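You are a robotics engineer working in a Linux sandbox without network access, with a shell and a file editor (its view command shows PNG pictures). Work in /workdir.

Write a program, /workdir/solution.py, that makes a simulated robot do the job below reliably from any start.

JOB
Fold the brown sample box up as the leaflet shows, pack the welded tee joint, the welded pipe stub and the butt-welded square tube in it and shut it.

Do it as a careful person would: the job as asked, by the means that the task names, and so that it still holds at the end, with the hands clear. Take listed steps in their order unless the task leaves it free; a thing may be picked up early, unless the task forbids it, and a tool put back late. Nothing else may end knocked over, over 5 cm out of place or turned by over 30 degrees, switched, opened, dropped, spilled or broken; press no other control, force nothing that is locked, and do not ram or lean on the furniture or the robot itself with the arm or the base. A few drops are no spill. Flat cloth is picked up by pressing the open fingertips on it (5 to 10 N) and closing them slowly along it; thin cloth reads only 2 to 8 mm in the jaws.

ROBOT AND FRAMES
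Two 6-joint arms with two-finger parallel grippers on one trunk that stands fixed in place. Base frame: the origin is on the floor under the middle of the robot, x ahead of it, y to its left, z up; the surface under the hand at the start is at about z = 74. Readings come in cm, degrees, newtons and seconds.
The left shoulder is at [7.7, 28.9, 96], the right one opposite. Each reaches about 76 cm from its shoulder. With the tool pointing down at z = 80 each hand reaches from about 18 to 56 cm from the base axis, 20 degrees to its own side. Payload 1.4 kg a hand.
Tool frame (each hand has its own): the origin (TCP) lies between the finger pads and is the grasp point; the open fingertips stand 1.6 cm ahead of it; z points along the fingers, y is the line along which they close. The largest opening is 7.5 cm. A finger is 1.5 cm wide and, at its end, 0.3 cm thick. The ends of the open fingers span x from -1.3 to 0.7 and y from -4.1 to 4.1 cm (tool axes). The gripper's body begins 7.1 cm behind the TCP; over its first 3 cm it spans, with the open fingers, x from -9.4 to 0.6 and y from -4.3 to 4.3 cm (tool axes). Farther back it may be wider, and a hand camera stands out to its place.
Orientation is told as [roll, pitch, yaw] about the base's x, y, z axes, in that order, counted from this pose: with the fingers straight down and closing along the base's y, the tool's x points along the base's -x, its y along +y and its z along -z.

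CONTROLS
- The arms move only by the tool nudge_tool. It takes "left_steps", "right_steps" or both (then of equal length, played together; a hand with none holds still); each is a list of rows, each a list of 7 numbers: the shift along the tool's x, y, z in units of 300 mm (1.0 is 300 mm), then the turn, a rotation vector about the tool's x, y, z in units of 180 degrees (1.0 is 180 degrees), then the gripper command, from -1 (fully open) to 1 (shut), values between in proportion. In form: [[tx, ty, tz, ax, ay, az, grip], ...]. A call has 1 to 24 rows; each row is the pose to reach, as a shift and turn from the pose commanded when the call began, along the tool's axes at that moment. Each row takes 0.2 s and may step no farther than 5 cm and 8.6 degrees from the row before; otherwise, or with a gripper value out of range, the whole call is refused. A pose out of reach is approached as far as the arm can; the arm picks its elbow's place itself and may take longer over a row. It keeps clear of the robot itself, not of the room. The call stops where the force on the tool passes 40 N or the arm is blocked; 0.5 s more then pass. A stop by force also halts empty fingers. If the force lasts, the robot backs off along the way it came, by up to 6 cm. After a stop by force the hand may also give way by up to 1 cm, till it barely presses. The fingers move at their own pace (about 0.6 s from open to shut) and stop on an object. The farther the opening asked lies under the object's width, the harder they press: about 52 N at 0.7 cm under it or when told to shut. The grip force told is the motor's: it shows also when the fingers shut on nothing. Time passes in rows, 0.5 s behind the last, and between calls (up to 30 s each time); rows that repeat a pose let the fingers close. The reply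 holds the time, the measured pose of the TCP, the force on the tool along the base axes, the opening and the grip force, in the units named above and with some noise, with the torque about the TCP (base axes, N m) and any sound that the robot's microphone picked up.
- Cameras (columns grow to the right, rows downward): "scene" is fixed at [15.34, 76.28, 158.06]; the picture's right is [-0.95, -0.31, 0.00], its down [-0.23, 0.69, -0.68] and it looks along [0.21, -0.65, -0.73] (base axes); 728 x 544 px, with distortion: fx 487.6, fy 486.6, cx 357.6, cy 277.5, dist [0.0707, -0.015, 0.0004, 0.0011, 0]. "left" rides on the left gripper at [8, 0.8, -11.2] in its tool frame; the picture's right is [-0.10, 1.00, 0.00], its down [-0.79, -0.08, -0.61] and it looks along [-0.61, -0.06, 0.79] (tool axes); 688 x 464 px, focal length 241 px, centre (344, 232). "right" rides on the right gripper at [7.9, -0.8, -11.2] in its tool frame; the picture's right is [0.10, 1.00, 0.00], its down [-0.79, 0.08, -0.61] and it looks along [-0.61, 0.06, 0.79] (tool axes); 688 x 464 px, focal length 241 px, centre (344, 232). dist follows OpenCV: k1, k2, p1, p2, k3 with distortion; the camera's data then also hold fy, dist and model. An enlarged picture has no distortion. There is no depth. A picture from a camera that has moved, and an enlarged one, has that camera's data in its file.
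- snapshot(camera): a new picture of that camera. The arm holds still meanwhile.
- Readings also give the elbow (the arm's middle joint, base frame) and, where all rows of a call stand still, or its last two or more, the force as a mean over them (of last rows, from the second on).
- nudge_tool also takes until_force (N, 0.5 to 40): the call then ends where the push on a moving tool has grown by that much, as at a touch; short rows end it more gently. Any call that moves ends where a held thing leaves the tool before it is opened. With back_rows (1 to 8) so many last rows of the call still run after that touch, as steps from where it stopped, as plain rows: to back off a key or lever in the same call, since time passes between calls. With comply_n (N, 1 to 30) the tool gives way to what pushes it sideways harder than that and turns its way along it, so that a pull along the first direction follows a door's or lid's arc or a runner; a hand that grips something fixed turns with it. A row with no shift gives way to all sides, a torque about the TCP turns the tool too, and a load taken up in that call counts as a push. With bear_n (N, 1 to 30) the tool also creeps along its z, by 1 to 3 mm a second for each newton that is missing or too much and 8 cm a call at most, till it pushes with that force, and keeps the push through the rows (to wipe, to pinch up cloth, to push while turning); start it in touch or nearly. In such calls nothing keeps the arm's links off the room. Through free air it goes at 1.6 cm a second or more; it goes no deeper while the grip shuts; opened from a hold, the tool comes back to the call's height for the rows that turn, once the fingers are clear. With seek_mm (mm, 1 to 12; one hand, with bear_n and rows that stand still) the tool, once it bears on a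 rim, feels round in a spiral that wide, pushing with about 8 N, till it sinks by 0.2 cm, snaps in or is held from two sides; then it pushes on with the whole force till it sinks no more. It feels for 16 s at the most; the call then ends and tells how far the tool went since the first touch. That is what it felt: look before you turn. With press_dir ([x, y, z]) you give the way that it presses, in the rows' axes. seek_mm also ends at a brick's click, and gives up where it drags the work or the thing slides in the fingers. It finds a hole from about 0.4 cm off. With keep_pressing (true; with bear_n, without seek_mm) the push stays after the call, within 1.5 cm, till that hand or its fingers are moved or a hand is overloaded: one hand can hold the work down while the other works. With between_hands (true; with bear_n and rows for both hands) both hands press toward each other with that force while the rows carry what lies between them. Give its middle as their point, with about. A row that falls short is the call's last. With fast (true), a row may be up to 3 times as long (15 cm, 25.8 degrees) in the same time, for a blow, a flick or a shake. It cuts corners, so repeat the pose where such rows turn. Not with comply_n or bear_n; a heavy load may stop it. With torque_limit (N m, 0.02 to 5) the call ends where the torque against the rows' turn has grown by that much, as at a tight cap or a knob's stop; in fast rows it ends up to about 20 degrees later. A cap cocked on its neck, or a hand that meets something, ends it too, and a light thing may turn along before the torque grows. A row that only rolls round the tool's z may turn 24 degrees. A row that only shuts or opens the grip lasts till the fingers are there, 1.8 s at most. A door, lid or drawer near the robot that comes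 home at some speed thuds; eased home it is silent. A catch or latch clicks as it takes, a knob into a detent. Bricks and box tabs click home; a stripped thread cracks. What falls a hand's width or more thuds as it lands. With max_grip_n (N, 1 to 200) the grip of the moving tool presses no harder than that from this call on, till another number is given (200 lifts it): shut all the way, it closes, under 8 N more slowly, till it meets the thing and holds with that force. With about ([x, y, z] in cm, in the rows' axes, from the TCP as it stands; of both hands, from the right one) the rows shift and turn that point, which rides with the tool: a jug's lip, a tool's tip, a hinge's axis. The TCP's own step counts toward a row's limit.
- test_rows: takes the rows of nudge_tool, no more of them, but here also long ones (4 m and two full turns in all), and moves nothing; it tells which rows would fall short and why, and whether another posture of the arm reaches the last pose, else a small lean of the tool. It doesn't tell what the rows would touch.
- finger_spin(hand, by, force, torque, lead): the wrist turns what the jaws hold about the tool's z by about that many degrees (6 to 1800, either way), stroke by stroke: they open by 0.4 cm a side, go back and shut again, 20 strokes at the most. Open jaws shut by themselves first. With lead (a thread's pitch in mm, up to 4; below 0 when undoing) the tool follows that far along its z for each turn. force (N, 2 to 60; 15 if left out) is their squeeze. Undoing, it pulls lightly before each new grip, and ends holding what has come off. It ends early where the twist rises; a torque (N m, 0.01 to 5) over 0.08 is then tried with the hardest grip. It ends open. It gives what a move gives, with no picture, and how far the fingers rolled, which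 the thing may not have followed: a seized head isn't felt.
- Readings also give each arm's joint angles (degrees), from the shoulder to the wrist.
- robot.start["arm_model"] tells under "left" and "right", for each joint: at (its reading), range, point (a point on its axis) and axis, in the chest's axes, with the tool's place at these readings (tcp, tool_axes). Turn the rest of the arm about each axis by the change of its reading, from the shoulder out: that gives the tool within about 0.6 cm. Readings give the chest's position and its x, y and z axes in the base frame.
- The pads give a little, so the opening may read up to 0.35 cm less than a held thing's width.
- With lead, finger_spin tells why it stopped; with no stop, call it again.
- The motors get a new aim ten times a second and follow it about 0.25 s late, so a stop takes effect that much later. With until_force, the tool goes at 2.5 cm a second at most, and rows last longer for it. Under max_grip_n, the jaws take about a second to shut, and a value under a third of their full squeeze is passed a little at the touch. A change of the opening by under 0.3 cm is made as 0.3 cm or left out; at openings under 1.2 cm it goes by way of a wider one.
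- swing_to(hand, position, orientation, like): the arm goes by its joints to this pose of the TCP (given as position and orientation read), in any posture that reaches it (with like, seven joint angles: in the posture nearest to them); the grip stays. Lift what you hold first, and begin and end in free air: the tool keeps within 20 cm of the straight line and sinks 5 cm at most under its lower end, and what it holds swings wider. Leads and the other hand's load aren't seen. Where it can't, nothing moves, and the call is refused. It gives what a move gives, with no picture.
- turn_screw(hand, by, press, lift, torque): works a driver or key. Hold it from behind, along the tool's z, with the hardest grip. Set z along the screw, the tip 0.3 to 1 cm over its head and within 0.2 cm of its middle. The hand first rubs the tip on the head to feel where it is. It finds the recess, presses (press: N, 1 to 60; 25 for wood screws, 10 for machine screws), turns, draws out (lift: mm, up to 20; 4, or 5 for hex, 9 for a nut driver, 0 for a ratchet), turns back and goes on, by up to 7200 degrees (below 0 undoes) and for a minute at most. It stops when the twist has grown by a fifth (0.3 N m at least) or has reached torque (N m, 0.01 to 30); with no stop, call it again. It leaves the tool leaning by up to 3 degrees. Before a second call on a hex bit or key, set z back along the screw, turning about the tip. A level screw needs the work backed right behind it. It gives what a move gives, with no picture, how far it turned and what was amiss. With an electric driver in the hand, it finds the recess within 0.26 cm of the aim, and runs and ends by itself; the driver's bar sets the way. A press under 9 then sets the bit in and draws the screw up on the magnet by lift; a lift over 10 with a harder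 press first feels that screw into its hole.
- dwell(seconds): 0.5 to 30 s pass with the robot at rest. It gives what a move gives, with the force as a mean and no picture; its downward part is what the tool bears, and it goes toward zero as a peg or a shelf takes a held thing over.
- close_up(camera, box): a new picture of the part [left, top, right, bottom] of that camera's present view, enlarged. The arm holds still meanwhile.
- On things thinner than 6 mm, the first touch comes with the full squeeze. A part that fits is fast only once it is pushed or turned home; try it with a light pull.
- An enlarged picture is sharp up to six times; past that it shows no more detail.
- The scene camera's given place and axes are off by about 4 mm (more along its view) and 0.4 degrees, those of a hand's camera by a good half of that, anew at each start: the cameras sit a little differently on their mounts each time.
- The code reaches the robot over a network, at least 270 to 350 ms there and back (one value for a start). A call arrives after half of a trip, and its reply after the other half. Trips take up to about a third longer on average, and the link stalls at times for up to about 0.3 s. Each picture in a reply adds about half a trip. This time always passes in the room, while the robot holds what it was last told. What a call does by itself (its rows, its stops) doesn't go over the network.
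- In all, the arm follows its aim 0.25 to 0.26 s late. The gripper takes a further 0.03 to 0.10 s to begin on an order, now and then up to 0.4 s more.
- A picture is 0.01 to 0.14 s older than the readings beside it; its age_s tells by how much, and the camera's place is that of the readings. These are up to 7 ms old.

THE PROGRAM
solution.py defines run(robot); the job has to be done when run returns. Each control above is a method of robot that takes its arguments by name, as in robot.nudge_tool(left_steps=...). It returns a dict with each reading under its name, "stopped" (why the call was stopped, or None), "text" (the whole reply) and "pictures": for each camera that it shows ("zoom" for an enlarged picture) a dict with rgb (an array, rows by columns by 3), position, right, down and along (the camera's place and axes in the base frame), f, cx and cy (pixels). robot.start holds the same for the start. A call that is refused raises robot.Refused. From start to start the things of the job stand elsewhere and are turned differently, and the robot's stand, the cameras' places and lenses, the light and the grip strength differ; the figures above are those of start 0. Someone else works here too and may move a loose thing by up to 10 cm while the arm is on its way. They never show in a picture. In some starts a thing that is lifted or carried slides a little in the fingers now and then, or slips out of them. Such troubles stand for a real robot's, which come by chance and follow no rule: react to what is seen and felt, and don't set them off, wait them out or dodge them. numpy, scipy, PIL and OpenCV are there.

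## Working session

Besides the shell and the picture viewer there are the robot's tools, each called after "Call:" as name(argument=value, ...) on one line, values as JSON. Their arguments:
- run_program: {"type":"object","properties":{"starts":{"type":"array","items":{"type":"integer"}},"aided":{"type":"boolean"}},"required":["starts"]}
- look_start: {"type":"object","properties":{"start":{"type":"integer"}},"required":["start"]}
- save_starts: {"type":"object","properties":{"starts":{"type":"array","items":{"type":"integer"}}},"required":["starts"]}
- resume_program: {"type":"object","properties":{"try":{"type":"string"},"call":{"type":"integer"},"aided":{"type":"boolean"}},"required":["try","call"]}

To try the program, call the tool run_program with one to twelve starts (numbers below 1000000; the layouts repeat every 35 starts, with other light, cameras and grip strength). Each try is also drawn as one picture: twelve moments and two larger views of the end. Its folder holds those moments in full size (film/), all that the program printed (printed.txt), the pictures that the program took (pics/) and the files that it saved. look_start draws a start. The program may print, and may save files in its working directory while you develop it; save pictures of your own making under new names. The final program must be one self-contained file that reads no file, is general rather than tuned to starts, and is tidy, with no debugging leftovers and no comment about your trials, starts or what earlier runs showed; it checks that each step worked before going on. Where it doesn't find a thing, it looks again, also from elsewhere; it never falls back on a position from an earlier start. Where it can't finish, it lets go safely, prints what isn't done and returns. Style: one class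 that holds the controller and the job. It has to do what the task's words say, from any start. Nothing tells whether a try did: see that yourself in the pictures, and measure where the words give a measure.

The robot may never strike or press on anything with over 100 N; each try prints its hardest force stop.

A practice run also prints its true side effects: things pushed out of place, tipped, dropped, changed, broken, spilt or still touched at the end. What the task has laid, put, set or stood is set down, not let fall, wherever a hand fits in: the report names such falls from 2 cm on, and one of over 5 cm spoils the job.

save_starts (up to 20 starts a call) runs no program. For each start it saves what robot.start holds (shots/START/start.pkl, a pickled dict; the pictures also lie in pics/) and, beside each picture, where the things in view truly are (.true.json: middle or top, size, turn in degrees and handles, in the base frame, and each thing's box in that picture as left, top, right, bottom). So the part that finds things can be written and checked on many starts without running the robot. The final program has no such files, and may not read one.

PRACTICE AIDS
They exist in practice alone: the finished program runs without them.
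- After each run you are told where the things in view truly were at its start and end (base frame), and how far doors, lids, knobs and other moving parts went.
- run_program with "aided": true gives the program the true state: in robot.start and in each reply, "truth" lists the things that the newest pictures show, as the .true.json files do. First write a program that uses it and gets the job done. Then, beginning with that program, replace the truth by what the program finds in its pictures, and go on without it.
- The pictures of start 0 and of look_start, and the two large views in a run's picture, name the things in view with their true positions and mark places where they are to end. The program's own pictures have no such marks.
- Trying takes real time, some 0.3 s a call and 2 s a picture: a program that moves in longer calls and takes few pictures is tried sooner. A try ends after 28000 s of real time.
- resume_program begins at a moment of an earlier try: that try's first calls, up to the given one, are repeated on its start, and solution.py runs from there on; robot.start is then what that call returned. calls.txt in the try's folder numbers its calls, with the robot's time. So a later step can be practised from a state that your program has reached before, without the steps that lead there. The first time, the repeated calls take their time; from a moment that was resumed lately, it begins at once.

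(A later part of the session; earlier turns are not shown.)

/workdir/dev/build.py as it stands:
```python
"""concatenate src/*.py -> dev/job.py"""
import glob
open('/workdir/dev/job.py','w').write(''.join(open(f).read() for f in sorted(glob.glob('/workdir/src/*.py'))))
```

```bash
cd /workdir; cat src/i_pack.py src/j_job.py dev/harness.py
```

```text
    # ------------------------------------------------------------------ the samples

    def see_samples(self, view):
        """Note the loose samples in a picture, and return their kinds."""
        kinds = []
        for part in sorted(self.find_samples(view), key=lambda part: part.match):
            place = rot(Z, -self.state[BOX[2]])[:2, :2] @ (part.centre - self.state[BOX[:2]])
            if (abs(place) < [10, 9]).all() and self.angle('front wall') > 80:
                continue
            self.parts = {kind: other for kind, other in self.parts.items()
                          if np.linalg.norm(other.centre - part.centre) > 3}
            self.parts[part.kind] = part
            self.packed.discard(part.kind)
            kinds.append(part.kind)
        return kinds

    def take_stock(self):
        """Find the samples that are not packed yet: from afar first, then from over the bench."""
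        def missing():
            return [kind for kind in SAMPLES if kind not in self.parts and kind not in self.packed]

        if not missing():
            return
        for hand in HANDS:
            self.park(hand)
        self.see_samples(self.close_up(prism(product((self.bench_edge, 72), (self.bench_end + 5, 8)), 3) + TABLE * Z))
        for heading, joints in product((10, 35, -10), ((12, 100, 48), (25, 85, 40), (0, 115, 57))):
            if missing():
                self.travel('right', self.pose_for('right', (heading, *joints, 90, 0))[:2], OPEN)
                self.see_samples(self.snapshot('right'))
        self.note('stock')
        if missing():
            raise Trouble(f'the {missing()[0]} is not seen')

    def ways_to_take(self, part, hands, leans):
        """Grips across a sample; the tool may lean along it and across it."""
        turns = range(0, 360, 30) if part.kind == 'pipe stub' else (0, 180)
        for hand, turn, (along, across) in product(hands, turns, leans):
            heading = rot(Z, part.yaw + turn) @ X
            R = rot(heading, across) @ self.leaning(heading, along)
            p = vec(*part.centre, TABLE + 1.1)
            yield SimpleNamespace(hand=hand, part=part, lean=(along, across), poses=[(p, R), (p + 7 * Z, R)],
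                                  cost=np.hypot(along, 1.5 * across) / 8, tag=(turn, along, across))

    @staticmethod
    def leaning(heading, along):
        return tool_axes(-Z * cos(along) - heading * sin(along), heading)

    def best_here(self, ways):
        score, _, way, _ = self.best(self.state[BOX][None], [0], lambda: ways)
        return score, way

    def pick_up(self, kind, hands, leans):
        """Hover over a sample until it is seen under the fingers, and take it. Returns the way taken."""
        for _ in range(4):
            part = self.parts[kind]
            score, way = self.best_here(self.ways_to_take(part, hands, leans))
            if score + way.cost < -1:
                raise Trouble(f'the {kind} is out of reach')
            hand, (p, R) = way.hand, way.poses[0]
            self.park(OTHER[hand])
            self.travel(hand, self.aim(hand, p + 7 * Z, R, PAD), OPEN)
            self.parts.pop(kind)
            if kind not in self.see_samples(self.snapshot(hand)):
                raise Trouble(f'the {kind} is not where it was')
            shift = self.parts[kind].centre - part.centre
            turn = wrap(self.parts[kind].yaw - part.yaw, 180) * (kind != 'pipe stub')
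            self.note('hover', hand, kind, str(way.tag), shift, turn, self.parts[kind].match)
            if np.linalg.norm(shift) < 1.5 and abs(turn) < 8:
                break
        p, R = p + vec(*shift, 0), rot(Z, turn) @ R
        near = self.aim(hand, p + 2.5 * Z, R, PAD)
        self.move({hand: [near]}, hold=1)
        self.settle(hand, near)
        self.move({hand: [self.aim(hand, p, R, PAD)]}, step=1, hold=1)
        self.set_jaws(hand, 0, max_grip_n=200); self.note('taken', hand, self.point(hand, PAD) - p)
        del self.parts[kind]
        self.load = hand
        if abs(self.width(hand) - GRIP_WIDTH[kind]) > .3 + .1 * GRIP_WIDTH[kind]:
            raise Trouble(f'the {kind} was missed')
        return way

    def put_down(self, hand, kind, p, R):
        """Lower a sample until it rests on what is under it, and let go."""
        near = self.aim(hand, p + 1.8 * Z, R, PAD)
        self.move({hand: [near]}, step=1.5, hold=1)
        self.settle(hand, near)
        self.touch_down(hand, p, R, PAD, 4); self.note('put', hand, self.point(hand, PAD) - p)
        if self.width(hand) < GRIP_WIDTH[kind] / 2:
            raise Trouble(f'the {kind} slipped from the fingers')
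        self.load = None
        self.let_go(hand, self.width(hand) + 1.5, 7)

    def awkward_samples(self):
        """Those that lie in the way of the folding, or that no upright hand can take."""
        self.take_stock()
        return [kind for kind, part in self.parts.items()
                if part.centre[1] > -15 and self.angle('front wall') < 80
                or self.best_here(self.ways_to_take(part, ['right'], [(0, 0)]))[0] < 3]

    def move_aside(self, kinds):
        """Lay the nearest of these samples on a free and handy spot to the right of the box."""
        def ways():
            rim = self.rim()[:, :2]
            for x, y, turn in product(np.arange(self.bench_edge + 6, 50, 3), range(-33, -16, 3), range(90, 271, 30)):
                p, R = vec(x, y, TABLE + 1.1), self.leaning(rot(Z, turn) @ X, take.lean[0])
                crowded = max(0, 6.5 - self.clearance(p[None])[0], 9 - np.linalg.norm(rim - p[:2], axis=1).min())
                yield SimpleNamespace(hand=take.hand, poses=[(p, R), (p + 5 * Z, R)], turn=turn,
                                      cost=2 * crowded + np.linalg.norm(p[:2] - (42, -26)) / 10 + abs(turn - 180) / 90)

        kind = min(kinds, key=lambda kind: self.parts[kind].centre[0])
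        take = self.pick_up(kind, ['right'], list(product((0, 12, 22, 32), (-30, -15, 0, 15, 30))))
        put = self.best_here(ways())[1]
        p, R = put.poses[0]
        self.travel(put.hand, self.aim(put.hand, p + 2.5 * Z, R, PAD), floor=3.5)
        self.put_down(put.hand, kind, p, R)
        self.parts[kind] = SimpleNamespace(kind=kind, centre=p[:2], yaw=put.turn)

    def pack(self, kinds):
        """Lay the nearest of these samples lengthwise in its lane of the box."""
        def ways():
            for camera, along in ((-1, 0), (1, 0), (-1, 12), (-1, 24)):
                score, _ = self.best_here(self.ways_to_take(self.parts[kind], ['right'], [(along, 0)]))
                R = self.leaning(camera * self.frames()[0][0] @ Y, along)
                yield SimpleNamespace(hand='right', along=along, R=R, cost=9 - score, tag=(camera, along),
                                      poses=[(self.on('base', LANES[kind], 0, height), R) for height in (1.25, 9)])

        if self.awkward_samples():
            return self.move_aside(self.awkward_samples())
        kind = max(kinds, key=lambda kind: self.parts[kind].centre[1])
        put = self.choose(ways)
        hand = put.hand
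        self.pick_up(kind, [hand], [(put.along, 0)])
        self.travel(hand, self.aim(hand, *put.poses[1], PAD), floor=3.5)
        self.look(hand)
        self.put_down(hand, kind, self.on('base', LANES[kind], 0, 1.25), put.R)
        self.packed.add(kind)

    # ------------------------------------------------------------------ the job

    def get_bearings(self):
        """Find the flat box, the bench and what stands on it."""
        views = [self.view(name, self.robot.start['pictures'][name]) for name in ('scene', *HANDS)]
        for view in views[1:]:
            self.find_fingertips(view)
        found = self.find_blank(views)
        for hand in HANDS:
            self.park(hand)
        views = [self.snapshot(name) for name in ('scene', *HANDS)]
        if not (found or self.find_blank(views)):
            raise Trouble('the flat box is not seen')
        self.map_bench(views)

    def withdraw(self):
        """Set down what is carried, open both hands and take them clear."""
        self.command = {hand: self.reading(hand) for hand in HANDS}
        if self.load and self.width(self.load) > .2:
            p, R = self.tool(self.load)
            self.move({self.load: [self.aim(self.load, vec(*p[:2], TABLE + .5), R, PAD)]}, step=.7, until_force=15)
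        self.load = None
        for hand in HANDS:
            self.set_jaws(hand, min(OPEN, self.width(hand) + 2), max_grip_n=200)
            if self.point(hand)[2] < TABLE + 16:
                self.lift_off(hand)
        for hand in HANDS:
            self.park(hand)

    def achieve(self, task, left_to_do, action, creases=()):
        """Work at a task until nothing of it is left; after a mishap, withdraw and look afresh.

        `left_to_do` is told how many degrees short a fold may be: that grows with the attempts.
        """
        self.task, confused = task, False
        for slack in (0, 0, 0, 0, 3, 3, 6, 6, 9, 9):
            try:
                if confused:
                    self.withdraw()
                    self.moved(2, {name: (self.angle(name), 30) for name in creases})
                    self.look(self.front_hand())
                    confused = False
                names = left_to_do(slack)
                if not names:
                    return self.mark(task.split()[-1] + task.split()[-2])
                action(names)
            except (Trouble, self.robot.Refused) as trouble:
                print(f'{task}: {trouble}')
                confused = True
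        raise Trouble('no attempt worked')

    def short_of(self, least):
        """The test for creases that have to stand at these angles at least."""
        return lambda slack: [name for name, angle in least.items() if self.angle(name) < angle - slack]

    def fold(self, task, least, action):
        self.achieve(task, self.short_of(least), action, least)

    def pair(self, name, least):
        return {f'{side} {name}': least for side in HANDS}

    def steps_of_job(self):
        yield lambda: self.achieve('move the samples aside', lambda _: self.awkward_samples(), self.move_aside)
        yield lambda: self.fold('fold the sides up', self.pair('side', 82),
                                lambda names: self.fold_flap(names, 86, (120, 143), 30))
        yield lambda: self.fold('fold in the front ears', self.pair('front ear', 82),
                                lambda names: self.fold_ear(names, 152, 12))
        yield lambda: self.fold('fold in the back ears', self.pair('back ear', 86),
                                lambda names: self.fold_ear(names, 155, 30))
        yield lambda: self.fold('roll the front wall', {'front wall': 86, 'wall top': 80, 'inner wall': 80},
                                lambda _: self.fold_front())
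        yield lambda: self.fold('fold up the lid wings', self.pair('lid wing', 85),
                                lambda names: self.fold_flap(names, 88, (120, 146), 30))
        yield lambda: self.fold('fold up the lid flap', {'lid flap': 60},
                                lambda names: self.fold_flap(names, 60, (120,), 10))
        yield lambda: self.fold('raise the back wall', {'back wall': 28, 'lid': -20}, lambda _: self.raise_back())
        yield lambda: self.achieve('pack the samples', lambda _: [kind for kind in SAMPLES if kind not in self.packed],
                                   self.pack)
        yield lambda: self.fold('shut the lid', {'back wall': 84, 'lid': 86}, lambda _: self.shut_lid())

    def run(self):
        try:
            self.get_bearings()
            for step in self.steps_of_job():
                step()
        except (Trouble, self.robot.Refused) as trouble:
            print(f'Not done, from this step on: {self.task} ({trouble})')
        self.withdraw()
import sys,pickle,os,time,json; sys.path.insert(0,'/workdir/dev')
import runpy; runpy.run_path('/workdir/dev/build.py')
from job import *
import job
np.set_printoptions(precision=2,suppress=True,linewidth=200)
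SHORT={n:''.join(w[0] for w in n.split()).upper() for n in NAMES}
VERBOSE,FIX=False,True
DRY=bool(os.environ.get('DRY'))
if DRY: GRIP_WIDTH.update({k:.3 for k in GRIP_WIDTH})
class Dev(BoxPacker):
    def __init__(s,robot,resume=None):
        s.n=0; s.T={}; s.k=0; s.log=[]
        if resume:
            run,name=resume
            if not os.path.exists(f'/workdir/runs/{run}/mark_{name}.pkl'):
                V,d=pickle.load(open(f'/workdir/runs/{run}/view_{name:03d}.pkl','rb')); s.__dict__.update(d); s.edges=s.edge_samples(); s.reply=s.reply|{'pictures':{}}
                s.scene={**pickle.load(open(f"/workdir/shots/{int(run.split('start')[1])%35}/start.pkl",'rb'))['pictures']['scene'],'name':'scene'} if 'scene' not in d else d['scene']
                BoxPacker.track(s,[s.view(v['name'],v) for v in V])
            else: s.__dict__.update(pickle.load(open(f'/workdir/runs/{run}/mark_{name}.pkl','rb')))
            s.robot=robot; s.log=[]; s.clicks=getattr(s,'clicks',0); s.edges=s.edge_samples()
            if DRY: robot.resume(s)
        else: super().__init__(robot)
        s.take(robot.start)
    def take(s,r):
        for t in r.get('truth') or []: s.T[t['name'].replace('brown sample box ','')]=t
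    def mark(s,name):
        print('MARK',name,'call',s.n,'t',s.reply['t'])
        if DRY: return
        pickle.dump({k:v for k,v in s.__dict__.items() if k not in('robot','log')}|{'reply':s.reply|{'pictures':{}}},open(f'mark_{s.n}.pkl','wb'))
    def call(s,name,**k):
        s.n+=1; r=super().call(name,**k); s.take(r)
        if r.get('stopped'): print('STOPPED',s.n,r['stopped'][:70])
        for l in r.get('text','').split('\n'):
            if l and not l.startswith(('t:','left_','right_','chest','left joints','right joints','taken','stop')) and 'its own' not in l: print('NOTE',s.n,l[:200])
        return r
    def move(s,ways,step=3.,turn=7.,hold=0,**k):
        P={h:s.rows(h,w,step,turn) for h,w in ways.items()}; n=max(map(len,P.values()))
        cur={h:(P[h]+P[h][-1:]*n)[:n] if h in P else [(*s.command[h],s.jaws[h])]*n for h in HANDS}
        B={h:[s.body(h,*x) for x in cur[h][::2]+cur[h][-1:]] for h in HANDS}
        g=min(s.gap(a,b) for a,b in zip(*B.values())); m=min(s.freedom(h,p,R) for h in P for p,R,_ in P[h])
        pl=min((np.linalg.norm(np.maximum(0,np.maximum(vec(-15,-43,86)-b[:-9,:3],b[:-9,:3]-vec(15,43,92))),axis=1)-b[:-9,3]).min() for h in P for b in B[h])
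        if g<.5 or m<1 or pl<1: print(f'WARN call {s.n+1} gap {g:.1f} joint {m:.0f} plat {pl:.1f}')
        return super().move(ways,step,turn,hold,**k)
    def aim(s,hand,point,R,at=TIP,push=None): return super().aim(hand,point,R,at,None if DRY else push)
    def truth(s):
        b=s.T.get('brown sample box')
        if not b: return ''
        return ' '.join(f"{SHORT[n]}={s.T[n]['now']:.0f}" for n in NAMES[1:] if n in s.T and abs(s.T[n]['now'])>=1.5 and (s.show is None or SHORT[n] in s.show))+f" |{b['centre'][0]},{b['centre'][1]},{b['yaw']:.0f}"+(f" tilt {b['tilt']} z{b['centre'][2]}" if b['tilt'] else '')
    def est(s): return ' '.join(f"{SHORT[n]}={s.angle(n):.0f}" for n in NAMES[1:] if abs(s.angle(n))>=1.5)+' |%.1f,%.1f,%.1f'%tuple(s.state[BOX])
    def note(s,tag,hand=None,*more):
        if DRY and not tag.startswith('cho'): return
        o=f"w{s.width(hand):.2f} g{s.reply[hand+'_gripper_force']:.0f} F{np.round(s.reply[hand+'_force']).astype(int)}" if hand else ''
        if hand and s.tips:
            p,R=s.tool(hand); B,t=(x[0] for x in s.frames())
            o+=' tips '+' '.join(str(np.round((p+R@(PAD+Y*k*s.width(hand)/2)-t)@B+[0,0,.15],1)) for k in(-1,1))+' z'+str(np.round(R[:,2]@B,2))
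        print(f'[{s.n}] {tag}',o,*[np.round(m,2) if not isinstance(m,str) else m for m in more],*(() if tag.startswith('cho') else ('T:',s.truth())))
    def overlay(s,view,tag=''):
        cam=s.camera(view); im=view['rgb'].copy(); e,px,_,_,on=s.visible_edges(cam,s.frames(),s.edges)
        for p,o in zip(px,on): cv2.circle(im,(int(p[0]),int(p[1])),1,(255,0,0) if o else (0,255,0),-1)
        cv2.putText(im,tag,(4,18),0,.6,(255,255,0),2); return im[...,::-1]
    def errors(s):
        b=s.T.get('brown sample box')
        if not b or not hasattr(s,'gauge'): return np.zeros(3),{}
        d=s.state[BOX]-s.gauge-np.r_[b['centre'][:2],b['yaw']]; d[2]=wrap(d[2])
        return d,{n:s.angle(n)-s.T[n]['now'] for n in NAMES[1:] if n in s.T}
    def track(s,views):
        if DRY: return [100]*len(views)
        pickle.dump(([{k:x for k,x in v.items() if k not in('light','tone')} for v in views],{k:v for k,v in s.__dict__.items() if k not in('robot','log','scene')}|{'scene':s.scene|{'rgb':np.zeros(s.scene['rgb'].shape[:2]+(0,))},'reply':s.reply|{'pictures':0}}),open(f'view_{s.n:03d}.pkl','wb'))
        t=time.process_time(); m=super().track(views); t=time.process_time()-t; d,e=s.errors()
        cv2.imwrite(f'ov_{s.n:03d}.png',np.hstack([cv2.resize(i,(i.shape[1]*464//i.shape[0],464)) for i in (s.overlay(v,f'{s.n}') for v in views)]))
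        bad=abs(d[:2]).max()>.9 or abs(d[2])>2.5 or any(abs(x)>9 for x in e.values())
        if bad or VERBOSE: print(f'[{s.n}] look {list(map(int,m))}',np.round(d,1),*[f'{SHORT[n]}{x:+.0f}' for n,x in e.items() if abs(x)>2.5],'BAD'*int(bad))
        if bad and FIX: s.cheat()
        return m
    def peek(s,hand):
        if s.peeking and not DRY: s.call('snapshot',camera=hand)
    peeking=False; show=None; tips=False
    def cheat(s,box=True,spread=2.):
        "take angles (and a rough box pose) from the truth"
        if DRY: return
        for n in NAMES[1:]:
            if n in s.T: s.expect(CREASE[n],spread if abs(s.T[n]['now'])>1 else .3,s.T[n]['now'])
        b=s.T['brown sample box']
        if box: s.expect(BOX,[.4,.4,1],np.r_[b['centre'][:2],b['yaw']]+s.gauge)
    def find_blank(s,V):
        if DRY: s.V0=V
        ok=super().find_blank(V); b=s.T.get('brown sample box')
        if b: s.gauge=(s.state[BOX]-np.r_[b['centre'][:2],b['yaw']])*[1,1,0]
        return ok
    def moved(s,by,creases=None):
        if DRY:
            s.clicks=2
            creases={n:((88 if a>60 and n.split()[-1] in('side','ear','wing','lid') else a),.1) for n,(a,_) in (creases or {}).items()}
            if s.task=='shut the lid' and 'lid flap' in creases: creases['lid']=(90,.1)
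        super().moved(by,creases)
    def find_samples(s,view):
        if not DRY: return super().find_samples(view)
        if not hasattr(s,'world'): s.world={k:SimpleNamespace(kind=k,centre=np.array(t['centre'][:2]),yaw=t['yaw'],match=.9) for k in SAMPLES for n,t in s.T.items() if k in n}
        return [p for k,p in s.world.items() if k not in s.packed]
    def put_down(s,hand,kind,p,R):
        super().put_down(hand,kind,p,R)
        if DRY: s.world[kind]=SimpleNamespace(kind=kind,centre=p[:2],yaw=atan2(R[1,0],R[0,0]),match=.9)
    def map_bench(s,V):
        if DRY: V=s.V0
        super().map_bench(V)
    def go(s,first=0,last=99):
        try:
            if first==0: s.get_bearings()
            for st in list(s.steps_of_job())[first:last+1]: st()
        except (Trouble,s.robot.Refused) as t: print('NOT DONE',s.task,t)
class Mock:
    class Refused(Exception): pass
    def __init__(s,n):
        s.start=pickle.load(open(f'/workdir/shots/{n%35}/start.pkl','rb')); T={}
        for c in ['scene','left','right']:
            for t in json.load(open(f'/workdir/shots/{n%35}/pics/000_{c}.true.json'))['things']: T[t['name']]=t
        s.start['truth']=list(T.values()); s.r=dict(s.start); s.r['text']=''
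        s.c={h:(np.array(s.start[h+'_position']),Rotation.from_euler('xyz',s.start[h+'_orientation'],degrees=True).as_matrix()@DOWN) for h in HANDS}
    def resume(s,b):
        s.c=dict(b.command); s.start=dict(s.start,truth=[]); s.r={**b.reply,'truth':[],'text':'','stopped':None,'pictures':s.r['pictures']}
    def nudge_tool(s,**k):
        for h in HANDS:
            if h+'_steps' in k:
                r=np.array(k[h+'_steps'][-1]); p,R=s.c[h]; s.c[h]=(p+R@r[:3]*30,R@rot(r[3:6]*180)); s.r[h+'_gripper_width']=max(.25,3.75*(1-r[6]))
                s.r[h+'_position']=list(s.c[h][0]); s.r[h+'_orientation']=list(Rotation.from_matrix(s.c[h][1]@DOWN).as_euler('xyz',degrees=True))
        return dict(s.r)
    def snapshot(s,camera): return dict(s.r)
    def close_up(s,camera,box): return {**s.r,'pictures':{**s.r['pictures'],'zoom':s.r['pictures'][camera]}}
    def dwell(s,seconds): return dict(s.r)
```

Call:
resume_program(try="084_start27", call=234, aided=true)

```text
start 27: the program ran to its end; ended at 881 s after 79 calls; force stops 0; side effects: none; picture: runs/087_start27/film.png
truly, at the start (base frame, cm): brown sample box middle [42.6, 14.8, 74.1], turned 8.0 degrees; welded tee joint middle [27.0, -19.1, 75.3], turned 24.0 degrees; brown sample box inside top [42.5, 15.0, 74.3], turned 8.0 degrees; welded pipe stub middle [38.2, -19.8, 75.3], turned 172.0 degrees; butt-welded square tube middle [48.7, -13.4, 75.2], turned 116.0 degrees; brown sample box inner wall middle [44.8, -2.3, 74.1], turned to -0.0 degrees (shut 90.0, open 0.0); brown sample box left front ear middle [31.4, 2.0, 74.1], turned to -0.0 degrees (shut 90.0, open 0.0); brown sample box wall top middle [44.4, 0.7, 74.1], turned to -0.0 degrees (shut 90.0, open 0.0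); brown sample box left side middle [29.9, 13.2, 74.1], turned to 0.0 degrees (shut 90.0, open 0.0); brown sample box front wall middle [44.1, 3.6, 74.1], turned to -0.0 degrees (shut 90.0, open 0.0); brown sample box left back ear middle [28.4, 24.3, 74.1], turned to 0.0 degrees (shut 90.0, open 0.0); brown sample box back wall middle [41.1, 26.1, 74.1], turned to -0.0 degrees (shut 90.0, open 0.0); brown sample box right front ear middle [56.7, 5.4, 74.1], turned to -0.0 degrees (shut 90.0, open 0.0); brown sample box left lid wing middle [27.9, 35.6, 74.1], turned to 0.0 degrees (shut 90.0, open 0.0); brown sample box right side middle [55.3, 16.5, 74.1], turned to 0.0 degrees (shut 90.0, open 0.0); brown sample box lid middle [39.6, 36.8, 74.1], turned to 0.0 degrees (shut 90.0, open 0.0)
truly, at the end (base frame, cm): brown sample box middle [32.7, 13.4, 74.1], turned -7.0 degrees; welded tee joint middle [35.3, -33.5, 75.3], turned 0.0 degrees; brown sample box inside top [32.7, 13.6, 74.3], turned -7.0 degrees; welded pipe stub middle [38.2, -19.8, 75.3], turned 172.0 degrees; butt-welded square tube middle [43.9, -30.5, 75.2], turned -180.0 degrees; brown sample box wall top middle [31.7, 5.1, 79.5], turned to 77.4 degrees (shut 90.0, open 0.0); brown sample box inner wall middle [31.8, 5.5, 77.0], turned to 101.6 degrees (shut 90.0, open 0.0); brown sample box front wall middle [31.7, 4.8, 76.8], turned to 89.6 degrees (shut 90.0, open 0.0); brown sample box left front ear middle [24.5, 6.0, 76.9], turned to 89.6 degrees (shut 90.0, open 0.0); brown sample box right front ear middle [39.0, 4.3, 76.9], turned to 89.6 degrees (shut 90.0, open 0.0); brown sample box left side middle [22.6, 14.6, 76.8], turned to 88.6 degrees (shut 90.0, open 0.0); brown sample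 box right side middle [42.9, 12.2, 76.8], turned to 88.7 degrees (shut 90.0, open 0.0); brown sample box left back ear middle [26.5, 22.4, 76.9], turned to 92.0 degrees (shut 90.0, open 0.0); brown sample box right back ear middle [40.9, 21.0, 76.9], turned to 86.7 degrees (shut 90.0, open 0.0); brown sample box back wall middle [34.1, 24.7, 74.2], turned to 0.0 degrees (shut 90.0, open 0.0); brown sample box lid middle [35.3, 35.4, 74.2], turned to -0.0 degrees (shut 90.0, open 0.0)
truly, parts that move: brown sample box inner wall turns from 90 (shut) to 0 (open) degrees: -0 at the start, -0.3 to 111.5 on the way, 101.6 at the end; brown sample box left front ear turns from 90 (shut) to 0 (open) degrees: -0 at the start, -10.7 to 151.7 on the way, 89.6 at the end; brown sample box wall top turns from 90 (shut) to 0 (open) degrees: -0 at the start, -0.1 to 97.3 on the way, 77.4 at the end; brown sample box left side turns from 90 (shut) to 0 (open) degrees: 0 at the start, 0 to 139.6 on the way, 88.6 at the end; brown sample box front wall turns from 90 (shut) to 0 (open) degrees: -0 at the start, -0.1 to 91.2 on the way, 89.6 at the end; brown sample box left back ear turns from 90 (shut) to 0 (open) degrees: 0 at the start, -10.8 to 154.2 on the way, 92 at the end; brown sample box back wall turns from 90 (shut) to 0 (open) degrees: -0 at the start, -1 to 1.1 on the way, 0 at the end; brown sample box right front ear turns from 90 (shut) to 0 (open) degrees: -0 at the start, -9.2 to 148.8 on the way, 89.6 at the end
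s [ 0.1 -8.8  0.9] [ 0.1 -7.8  0.8] z[-0.   -0.09 -1.  ] 0 T: FW=90 WT=71 IW=109 LS=88 LFE=90 RS=88 RFE=90 |32.7,13.4,-7
[295] 98 6 0.3 w1.06 g7 F[-1  0  7] tips [ 0.1 -8.9  0.9] [ 0.1 -7.8  0.8] z[-0.   -0.09 -1.  ] 0 T: FW=90 WT=72 IW=108 LS=88 LFE=90 RS=88 RFE=90 |32.7,13.4,-7
[296] 92 200 3.5 w3.46 g0 F[ 0 -2  2] tips [-0.1 -9.6  1. ] [-0.1 -6.2  0.8] z[-0.   -0.06 -1.  ] 0 T: FW=90 WT=74 IW=105 LS=88 LFE=90 RS=88 RFE=90 |32.7,13.4,-7
[297] 93 200 0.3 w0.86 g43 F[2 3 0] tips [ 0.1 -8.8  0.8] [ 0.1 -7.9  0.8] z[ 0.   -0.04 -1.  ] 0 T: FW=90 WT=76 IW=105 LS=89 LFE=90 RS=89 RFE=90 |32.7,13.4,-7
[298] 93 25 0.3 w0.87 g27 F[1 2 7] tips [ 0.2 -8.8  0.7] [ 0.2 -7.9  0.7] z[ 0.01 -0.04 -1.  ] 0 T: FW=90 WT=76 IW=105 LS=89 LFE=90 RS=89 RFE=90 |32.7,13.4,-7
[299] 93 15 0.3 w0.89 g16 F[-1 -1  5] tips [ 0.2 -8.8  0.7] [ 0.2 -7.9  0.7] z[ 0.   -0.04 -1.  ] 0 T: FW=90 WT=76 IW=104 LS=89 LFE=90 RS=89 RFE=90 |32.7,13.4,-7
[300] 93 10 0.3 w0.91 g11 F[-2 -1  6] tips [ 0.2 -8.8  0.8] [ 0.2 -7.9  0.7] z[ 0.   -0.04 -1.  ] 0 T: FW=90 WT=76 IW=104 LS=89 LFE=90 RS=89 RFE=90 |32.7,13.4,-7
[301] 93 6 0.3 w0.93 g6 F[ 0 -1  6] tips [ 0.2 -8.8  0.7] [ 0.2 -7.9  0.7] z[ 0.   -0.04 -1.  ] 0 T: FW=90 WT=76 IW=104 LS=89 LFE=90 RS=89 RFE=90 |32.7,13.4,-7
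[302] 92 200 3.5 w3.53 g0 F[ 0 -2  0] tips [ 0.1 -9.5  1. ] [ 0.1 -6.   0.8] z[-0.   -0.05 -1.  ] 0 T: FW=90 WT=76 IW=102 LS=89 LFE=90 RS=89 RFE=90 |32.7,13.4,-7
[303] 96 200 0.3 w0.91 g45 F[ 0 -1  0] tips [ 0.2 -8.8  0.9] [ 0.2 -7.9  0.8] z[ 0.   -0.07 -1.  ] 0 T: FW=90 WT=77 IW=104 LS=89 LFE=90 RS=89 RFE=90 |32.7,13.4,-7
[304] 96 25 0.3 w0.93 g27 F[0 1 6] tips [ 0.3 -8.8  0.8] [ 0.3 -7.8  0.8] z[ 0.   -0.07 -1.  ] 0 T: FW=90 WT=77 IW=103 LS=89 LFE=90 RS=89 RFE=90 |32.7,13.4,-7
[305] 96 15 0.3 w0.95 g17 F[0 1 6] tips [ 0.3 -8.8  0.8] [ 0.3 -7.9  0.8] z[ 0.   -0.07 -1.  ] 0 T: FW=90 WT=77 IW=103 LS=89 LFE=90 RS=89 RFE=90 |32.7,13.4,-7
[306] 96 10 0.3 w0.97 g11 F[1 1 6] tips [ 0.3 -8.8  0.8] [ 0.3 -7.8  0.8] z[ 0.   -0.07 -1.  ] 0 T: FW=90 WT=77 IW=103 LS=89 LFE=90 RS=89 RFE=90 |32.7,13.4,-7
[307] 96 6 0.3 w0.99 g6 F[ 0 -1  5] tips [ 0.3 -8.8  0.8] [ 0.3 -7.8  0.8] z[ 0.   -0.07 -1.  ] 0 T: FW=90 WT=78 IW=103 LS=89 LFE=90 RS=89 RFE=90 |32.7,13.4,-7
[308] 90 200 3 w2.96 g0 F[ 1  0 -2] tips [-0.  -9.2  0.9] [-0.  -6.2  0.8] z[-0.01 -0.02 -1.  ] 0 T: FW=90 WT=77 IW=102 LS=89 LFE=90 RS=89 RFE=90 |32.7,13.4,-7
[313] look [201, 86] [0.3 0.  0.2] WT-20 IW-52 RBE+3 BAD
[313] front  T: FW=90 WT=77 IW=102 LS=89 LFE=90 RS=89 RFE=90 |32.7,13.4,-7
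```

```bash
cd /workdir; cut -c1-210 runs/087_start27/printed.txt; grep -c . runs/087_start27/calls.txt; grep -i "click\|heard" runs/087_start27/*.txt | head
```

```text
[234] choose  5.02 [33. 13. -7.]
[239] pinched w0.21 g52 F[ 1 -1  0] T: WT=2 LS=83 LFE=91 RS=86 RFE=89 |34.7,19.0,-9
[244] slid  T: WT=2 LS=83 LFE=91 RS=84 RFE=89 |32.7,13.1,-7
[244] choose  8.73 [32.42 13.51 -7.57]
[244] chose  right (0, 1) (-1, 0, -30) 8.73
[252] held w0.00 g39 F[ 2 -3 16] T: WT=2 LS=83 LFE=91 RS=84 RFE=89 |32.7,13.1,-7
MARK held call 252 t 765.7
[261] lift w5.81 g2 F[ 1 -5  0] T: FW=9 WT=14 IW=11 LS=83 LFE=91 RS=84 RFE=89 |32.7,13.2,-7
[262] lift w5.04 g2 F[-2 -7  2] T: FW=27 WT=30 IW=16 LS=83 LFE=91 RS=84 RFE=89 |32.7,13.2,-7
[263] lift w4.46 g1 F[-1 -2  2] T: FW=69 WT=26 IW=13 LS=83 LFE=91 RS=84 RFE=89 |32.7,13.2,-7
[264] lift w3.90 g1 F[-2 -3  0] T: FW=91 WT=25 IW=11 LS=83 LFE=92 RS=84 RFE=93 |32.7,13.2,-7
[268] raised  T: FW=45 WT=13 IW=5 LS=83 LFE=91 RS=84 RFE=89 |32.7,13.2,-7
MARK raised call 268 t 793.2
[270] r w2.98 g0 F[0 0 0] tips [ -0.1 -18.7   6.3] [ -0.1 -15.8   7.2] z[ 0.    0.31 -0.95] [ 0.05 -0.01 -0.08] T: FW=45 WT=13 IW=5 LS=83 LFE=91 RS=84 RFE=89 |32.7,13.2,-7
[271] r w3.95 g0 F[-1 -2  1] tips [  0.  -14.9   7.9] [ -0.  -11.1   9.2] z[-0.    0.32 -0.95] [ 0.05 -0.05 -0.19] T: FW=70 WT=14 IW=5 LS=83 LFE=91 RS=84 RFE=89 |32.7,13.2,-7
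[272] r w4.54 g0 F[-2 -2  0] tips [  0.  -12.4   8.1] [-0.  -8.1  9.6] z[ 0.    0.33 -0.94] [ 0.03 -0.41 -0.27] T: FW=87 WT=15 IW=6 LS=83 LFE=91 RS=84 RFE=89 |32.7,13.2,-7
[273] r w5.02 g0 F[-3 -5  0] tips [  0.  -11.9   7.8] [-0.  -7.2  9.4] z[ 0.    0.33 -0.94] [ 0.04 -0.54 -0.33] T: FW=91 WT=19 IW=8 LS=83 LFE=92 RS=84 RFE=91 |32.7,13.2,-7
[274] r w5.02 g0 F[ 3 -1  2] tips [  0.  -11.    7.3] [-0.  -6.2  8.9] z[ 0.    0.33 -0.94] [ 0.06 -0.48 -0.45] T: FW=91 WT=28 IW=13 LS=83 LFE=94 RS=84 RFE=94 |32.7,13.2,-7
[275] r w5.04 g0 F[-1 -2  4] tips [  0.  -10.2   6.3] [ 0.  -5.4  8. ] z[ 0.    0.33 -0.94] [ 0.04 -0.55 -0.5 ] T: FW=91 WT=42 IW=16 LS=83 LFE=97 RS=84 RFE=100 |32.7,13.2,-7
[276] r w5.05 g1 F[0 0 5] tips [ 0.3 -9.9  5.3] [ 0.2 -5.2  7. ] z[ 0.01  0.34 -0.94] [-0.13 -0.63 -0.56] T: FW=91 WT=57 IW=16 LS=83 LFE=98 RS=84 RFE=96 |32.7,13.2,-7
[277] r w5.05 g1 F[-4 -3  6] tips [  0.2 -10.    4.1] [ 0.2 -5.2  5.6] z[ 0.01  0.3  -0.95] [-0.3  -0.62 -0.33] T: FW=89 WT=77 IW=18 LS=87 LFE=96 RS=87 RFE=96 |32.7,13.2,-7
[278] r w4.52 g2 F[0 0 5] tips [ 0.1 -9.9  3.3] [ 0.1 -5.5  4.3] z[ 0.02  0.22 -0.97] [-0.35 -0.51  0.14] T: FW=88 WT=97 IW=21 LS=90 LFE=90 RS=90 RFE=90 |32.7,13.2,-7
[279] r w3.93 g1 F[-1 -1  6] tips [ 0.  -9.6  3.3] [ 0.  -5.7  3.9] z[ 0.01  0.13 -0.99] [-0.37 -0.45  0.06] T: FW=88 WT=97 IW=30 LS=90 LFE=90 RS=90 RFE=90 |32.7,13.2,-7
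[280] r w3.67 g1 F[0 0 4] tips [ 0.  -9.2  1.7] [ 0.  -5.5  1.7] z[ 0.01  0.02 -1.  ] [-0.39 -0.51  0.63] T: FW=89 WT=97 IW=50 LS=90 LFE=90 RS=90 RFE=90 |32.7,13.2,-7
[281] r w3.67 g1 F[4 5 1] tips [ 0.  -9.2  1.7] [ 0.  -5.5  1.8] z[ 0.01  0.02 -1.  ] [-0.43 -0.56  1.15] T: FW=89 WT=97 IW=50 LS=90 LFE=90 RS=90 RFE=90 |32.7,13.2,-7
[282] r w3.67 g2 F[1 2 1] tips [ 0.  -9.2  1.7] [ 0.  -5.5  1.8] z[ 0.01  0.02 -1.  ] [-0.46 -0.6   1.68] T: FW=89 WT=97 IW=50 LS=90 LFE=90 RS=90 RFE=90 |32.7,13.2,-7
[283] r w3.44 g2 F[1 2 1] tips [ 0.  -9.2  1.9] [ 0.  -5.7  1.9] z[ 0.02 -0.01 -1.  ] [-0.48 -0.63  1.37] T: FW=89 WT=97 IW=52 LS=90 LFE=90 RS=90 RFE=90 |32.7,13.2,-7
MARK rolled call 283 t 821.6
[284] 92 200 3.5 w3.42 g2 F[-2 -2  4] tips [-0.1 -8.9  1.9] [-0.1 -5.5  1.8] z[-0.   -0.03 -1.  ] 0 T: FW=89 WT=97 IW=53 LS=90 LFE=90 RS=90 RFE=90 |32.7,13.2,-7
[285] 96 200 0.3 w0.93 g25 F[2 2 4] tips [-0.  -8.8  1.9] [-0.  -7.9  1.8] z[-0.01 -0.07 -1.  ] 0 T: FW=90 WT=68 IW=112 LS=89 LFE=90 RS=89 RFE=90 |32.7,13.3,-7
[286] 96 25 0.3 w0.93 g25 F[ 3  2 10] tips [ 0.  -8.8  1.8] [ 0.  -7.9  1.8] z[-0.01 -0.07 -1.  ] 0 T: FW=90 WT=69 IW=111 LS=89 LFE=90 RS=89 RFE=90 |32.7,13.3,-7
[287] 96 15 0.3 w0.93 g25 F[4 2 9] tips [ 0.  -8.8  1.8] [ 0.  -7.9  1.8] z[-0.01 -0.07 -1.  ] 0 T: FW=90 WT=69 IW=111 LS=89 LFE=90 RS=89 RFE=90 |32.7,13.3,-7
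[288] 96 10 0.3 w0.93 g25 F[ 3  3 11] tips [ 0.  -8.8  1.8] [ 0.  -7.9  1.8] z[-0.01 -0.07 -1.  ] 0 T: FW=90 WT=69 IW=111 LS=89 LFE=90 RS=89 RFE=90 |32.7,13.3,-7
[289] 96 6 0.3 w0.93 g25 F[ 3  3 10] tips [-0.  -8.8  1.8] [-0.  -7.9  1.8] z[-0.01 -0.07 -1.  ] 0 T: FW=90 WT=69 IW=111 LS=89 LFE=90 RS=89 RFE=90 |32.7,13.3,-7
[290] 92 200 3.5 w2.55 g1 F[-5 -7  3] tips [ 0.  -8.8  1.1] [ 0.  -6.2  1. ] z[ 0.   -0.04 -1.  ] 0 T: FW=89 WT=69 IW=94 LS=88 LFE=90 RS=88 RFE=90 |32.7,13.3,-7
[291] 98 200 0.3 w0.93 g52 F[ 0 -3  2] tips [ 0.1 -8.8  1.3] [ 0.1 -7.9  1.2] z[-0.01 -0.1  -1.  ] 0 T: FW=90 WT=69 IW=111 LS=88 LFE=90 RS=88 RFE=90 |32.7,13.4,-7 tilt 1 z74.3
[292] 98 25 0.3 w1.01 g25 F[-2 -4  6] tips [ 0.2 -8.8  0.9] [ 0.1 -7.8  0.8] z[-0.   -0.09 -1.  ] 0 T: FW=90 WT=70 IW=110 LS=88 LFE=90 RS=88 RFE=90 |32.7,13.4,-7
[293] 98 15 0.3 w1.03 g16 F[-1 -2  6] tips [ 0.1 -8.8  0.9] [ 0.1 -7.8  0.8] z[-0.   -0.09 -1.  ] 0 T: FW=90 WT=71 IW=109 LS=88 LFE=90 RS=88 RFE=90 |32.7,13.4,-7
[294] 98 10 0.3 w1.03 g11 F[ 0 -3  6] tips [ 0.1 -8.8  0.9] [ 0.1 -7.8  0.8] z[-0.   -0.09 -1.  ] 0 T: FW=90 WT=71 IW=109 LS=88 LFE=90 RS=88 RFE=90 |32.7,13.4,-7
[295] 98 6 0.3 w1.06 g7 F[-1  0  7] tips [ 0.1 -8.9  0.9] [ 0.1 -7.8  0.8] z[-0.   -0.09 -1.  ] 0 T: FW=90 WT=72 IW=108 LS=88 LFE=90 RS=88 RFE=90 |32.7,13.4,-7
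[296] 92 200 3.5 w3.46 g0 F[ 0 -2  2] tips [-0.1 -9.6  1. ] [-0.1 -6.2  0.8] z[-0.   -0.06 -1.  ] 0 T: FW=90 WT=74 IW=105 LS=88 LFE=90 RS=88 RFE=90 |32.7,13.4,-7
[297] 93 200 0.3 w0.86 g43 F[2 3 0] tips [ 0.1 -8.8  0.8] [ 0.1 -7.9  0.8] z[ 0.   -0.04 -1.  ] 0 T: FW=90 WT=76 IW=105 LS=89 LFE=90 RS=89 RFE=90 |32.7,13.4,-7
[298] 93 25 0.3 w0.87 g27 F[1 2 7] tips [ 0.2 -8.8  0.7] [ 0.2 -7.9  0.7] z[ 0.01 -0.04 -1.  ] 0 T: FW=90 WT=76 IW=105 LS=89 LFE=90 RS=89 RFE=90 |32.7,13.4,-7
[299] 93 15 0.3 w0.89 g16 F[-1 -1  5] tips [ 0.2 -8.8  0.7] [ 0.2 -7.9  0.7] z[ 0.   -0.04 -1.  ] 0 T: FW=90 WT=76 IW=104 LS=89 LFE=90 RS=89 RFE=90 |32.7,13.4,-7
[300] 93 10 0.3 w0.91 g11 F[-2 -1  6] tips [ 0.2 -8.8  0.8] [ 0.2 -7.9  0.7] z[ 0.   -0.04 -1.  ] 0 T: FW=90 WT=76 IW=104 LS=89 LFE=90 RS=89 RFE=90 |32.7,13.4,-7
[301] 93 6 0.3 w0.93 g6 F[ 0 -1  6] tips [ 0.2 -8.8  0.7] [ 0.2 -7.9  0.7] z[ 0.   -0.04 -1.  ] 0 T: FW=90 WT=76 IW=104 LS=89 LFE=90 RS=89 RFE=90 |32.7,13.4,-7
[302] 92 200 3.5 w3.53 g0 F[ 0 -2  0] tips [ 0.1 -9.5  1. ] [ 0.1 -6.   0.8] z[-0.   -0.05 -1.  ] 0 T: FW=90 WT=76 IW=102 LS=89 LFE=90 RS=89 RFE=90 |32.7,13.4,-7
[303] 96 200 0.3 w0.91 g45 F[ 0 -1  0] tips [ 0.2 -8.8  0.9] [ 0.2 -7.9  0.8] z[ 0.   -0.07 -1.  ] 0 T: FW=90 WT=77 IW=104 LS=89 LFE=90 RS=89 RFE=90 |32.7,13.4,-7
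[304] 96 25 0.3 w0.93 g27 F[0 1 6] tips [ 0.3 -8.8  0.8] [ 0.3 -7.8  0.8] z[ 0.   -0.07 -1.  ] 0 T: FW=90 WT=77 IW=103 LS=89 LFE=90 RS=89 RFE=90 |32.7,13.4,-7
[305] 96 15 0.3 w0.95 g17 F[0 1 6] tips [ 0.3 -8.8  0.8] [ 0.3 -7.9  0.8] z[ 0.   -0.07 -1.  ] 0 T: FW=90 WT=77 IW=103 LS=89 LFE=90 RS=89 RFE=90 |32.7,13.4,-7
[306] 96 10 0.3 w0.97 g11 F[1 1 6] tips [ 0.3 -8.8  0.8] [ 0.3 -7.8  0.8] z[ 0.   -0.07 -1.  ] 0 T: FW=90 WT=77 IW=103 LS=89 LFE=90 RS=89 RFE=90 |32.7,13.4,-7
[307] 96 6 0.3 w0.99 g6 F[ 0 -1  5] tips [ 0.3 -8.8  0.8] [ 0.3 -7.8  0.8] z[ 0.   -0.07 -1.  ] 0 T: FW=90 WT=78 IW=103 LS=89 LFE=90 RS=89 RFE=90 |32.7,13.4,-7
[308] 90 200 3 w2.96 g0 F[ 1  0 -2] tips [-0.  -9.2  0.9] [-0.  -6.2  0.8] z[-0.01 -0.02 -1.  ] 0 T: FW=90 WT=77 IW=102 LS=89 LFE=90 RS=89 RFE=90 |32.7,13.4,-7
[313] look [201, 86] [0.3 0.  0.2] WT-20 IW-52 RBE+3 BAD
[313] front  T: FW=90 WT=77 IW=102 LS=89 LFE=90 RS=89 RFE=90 |32.7,13.4,-7
313
```

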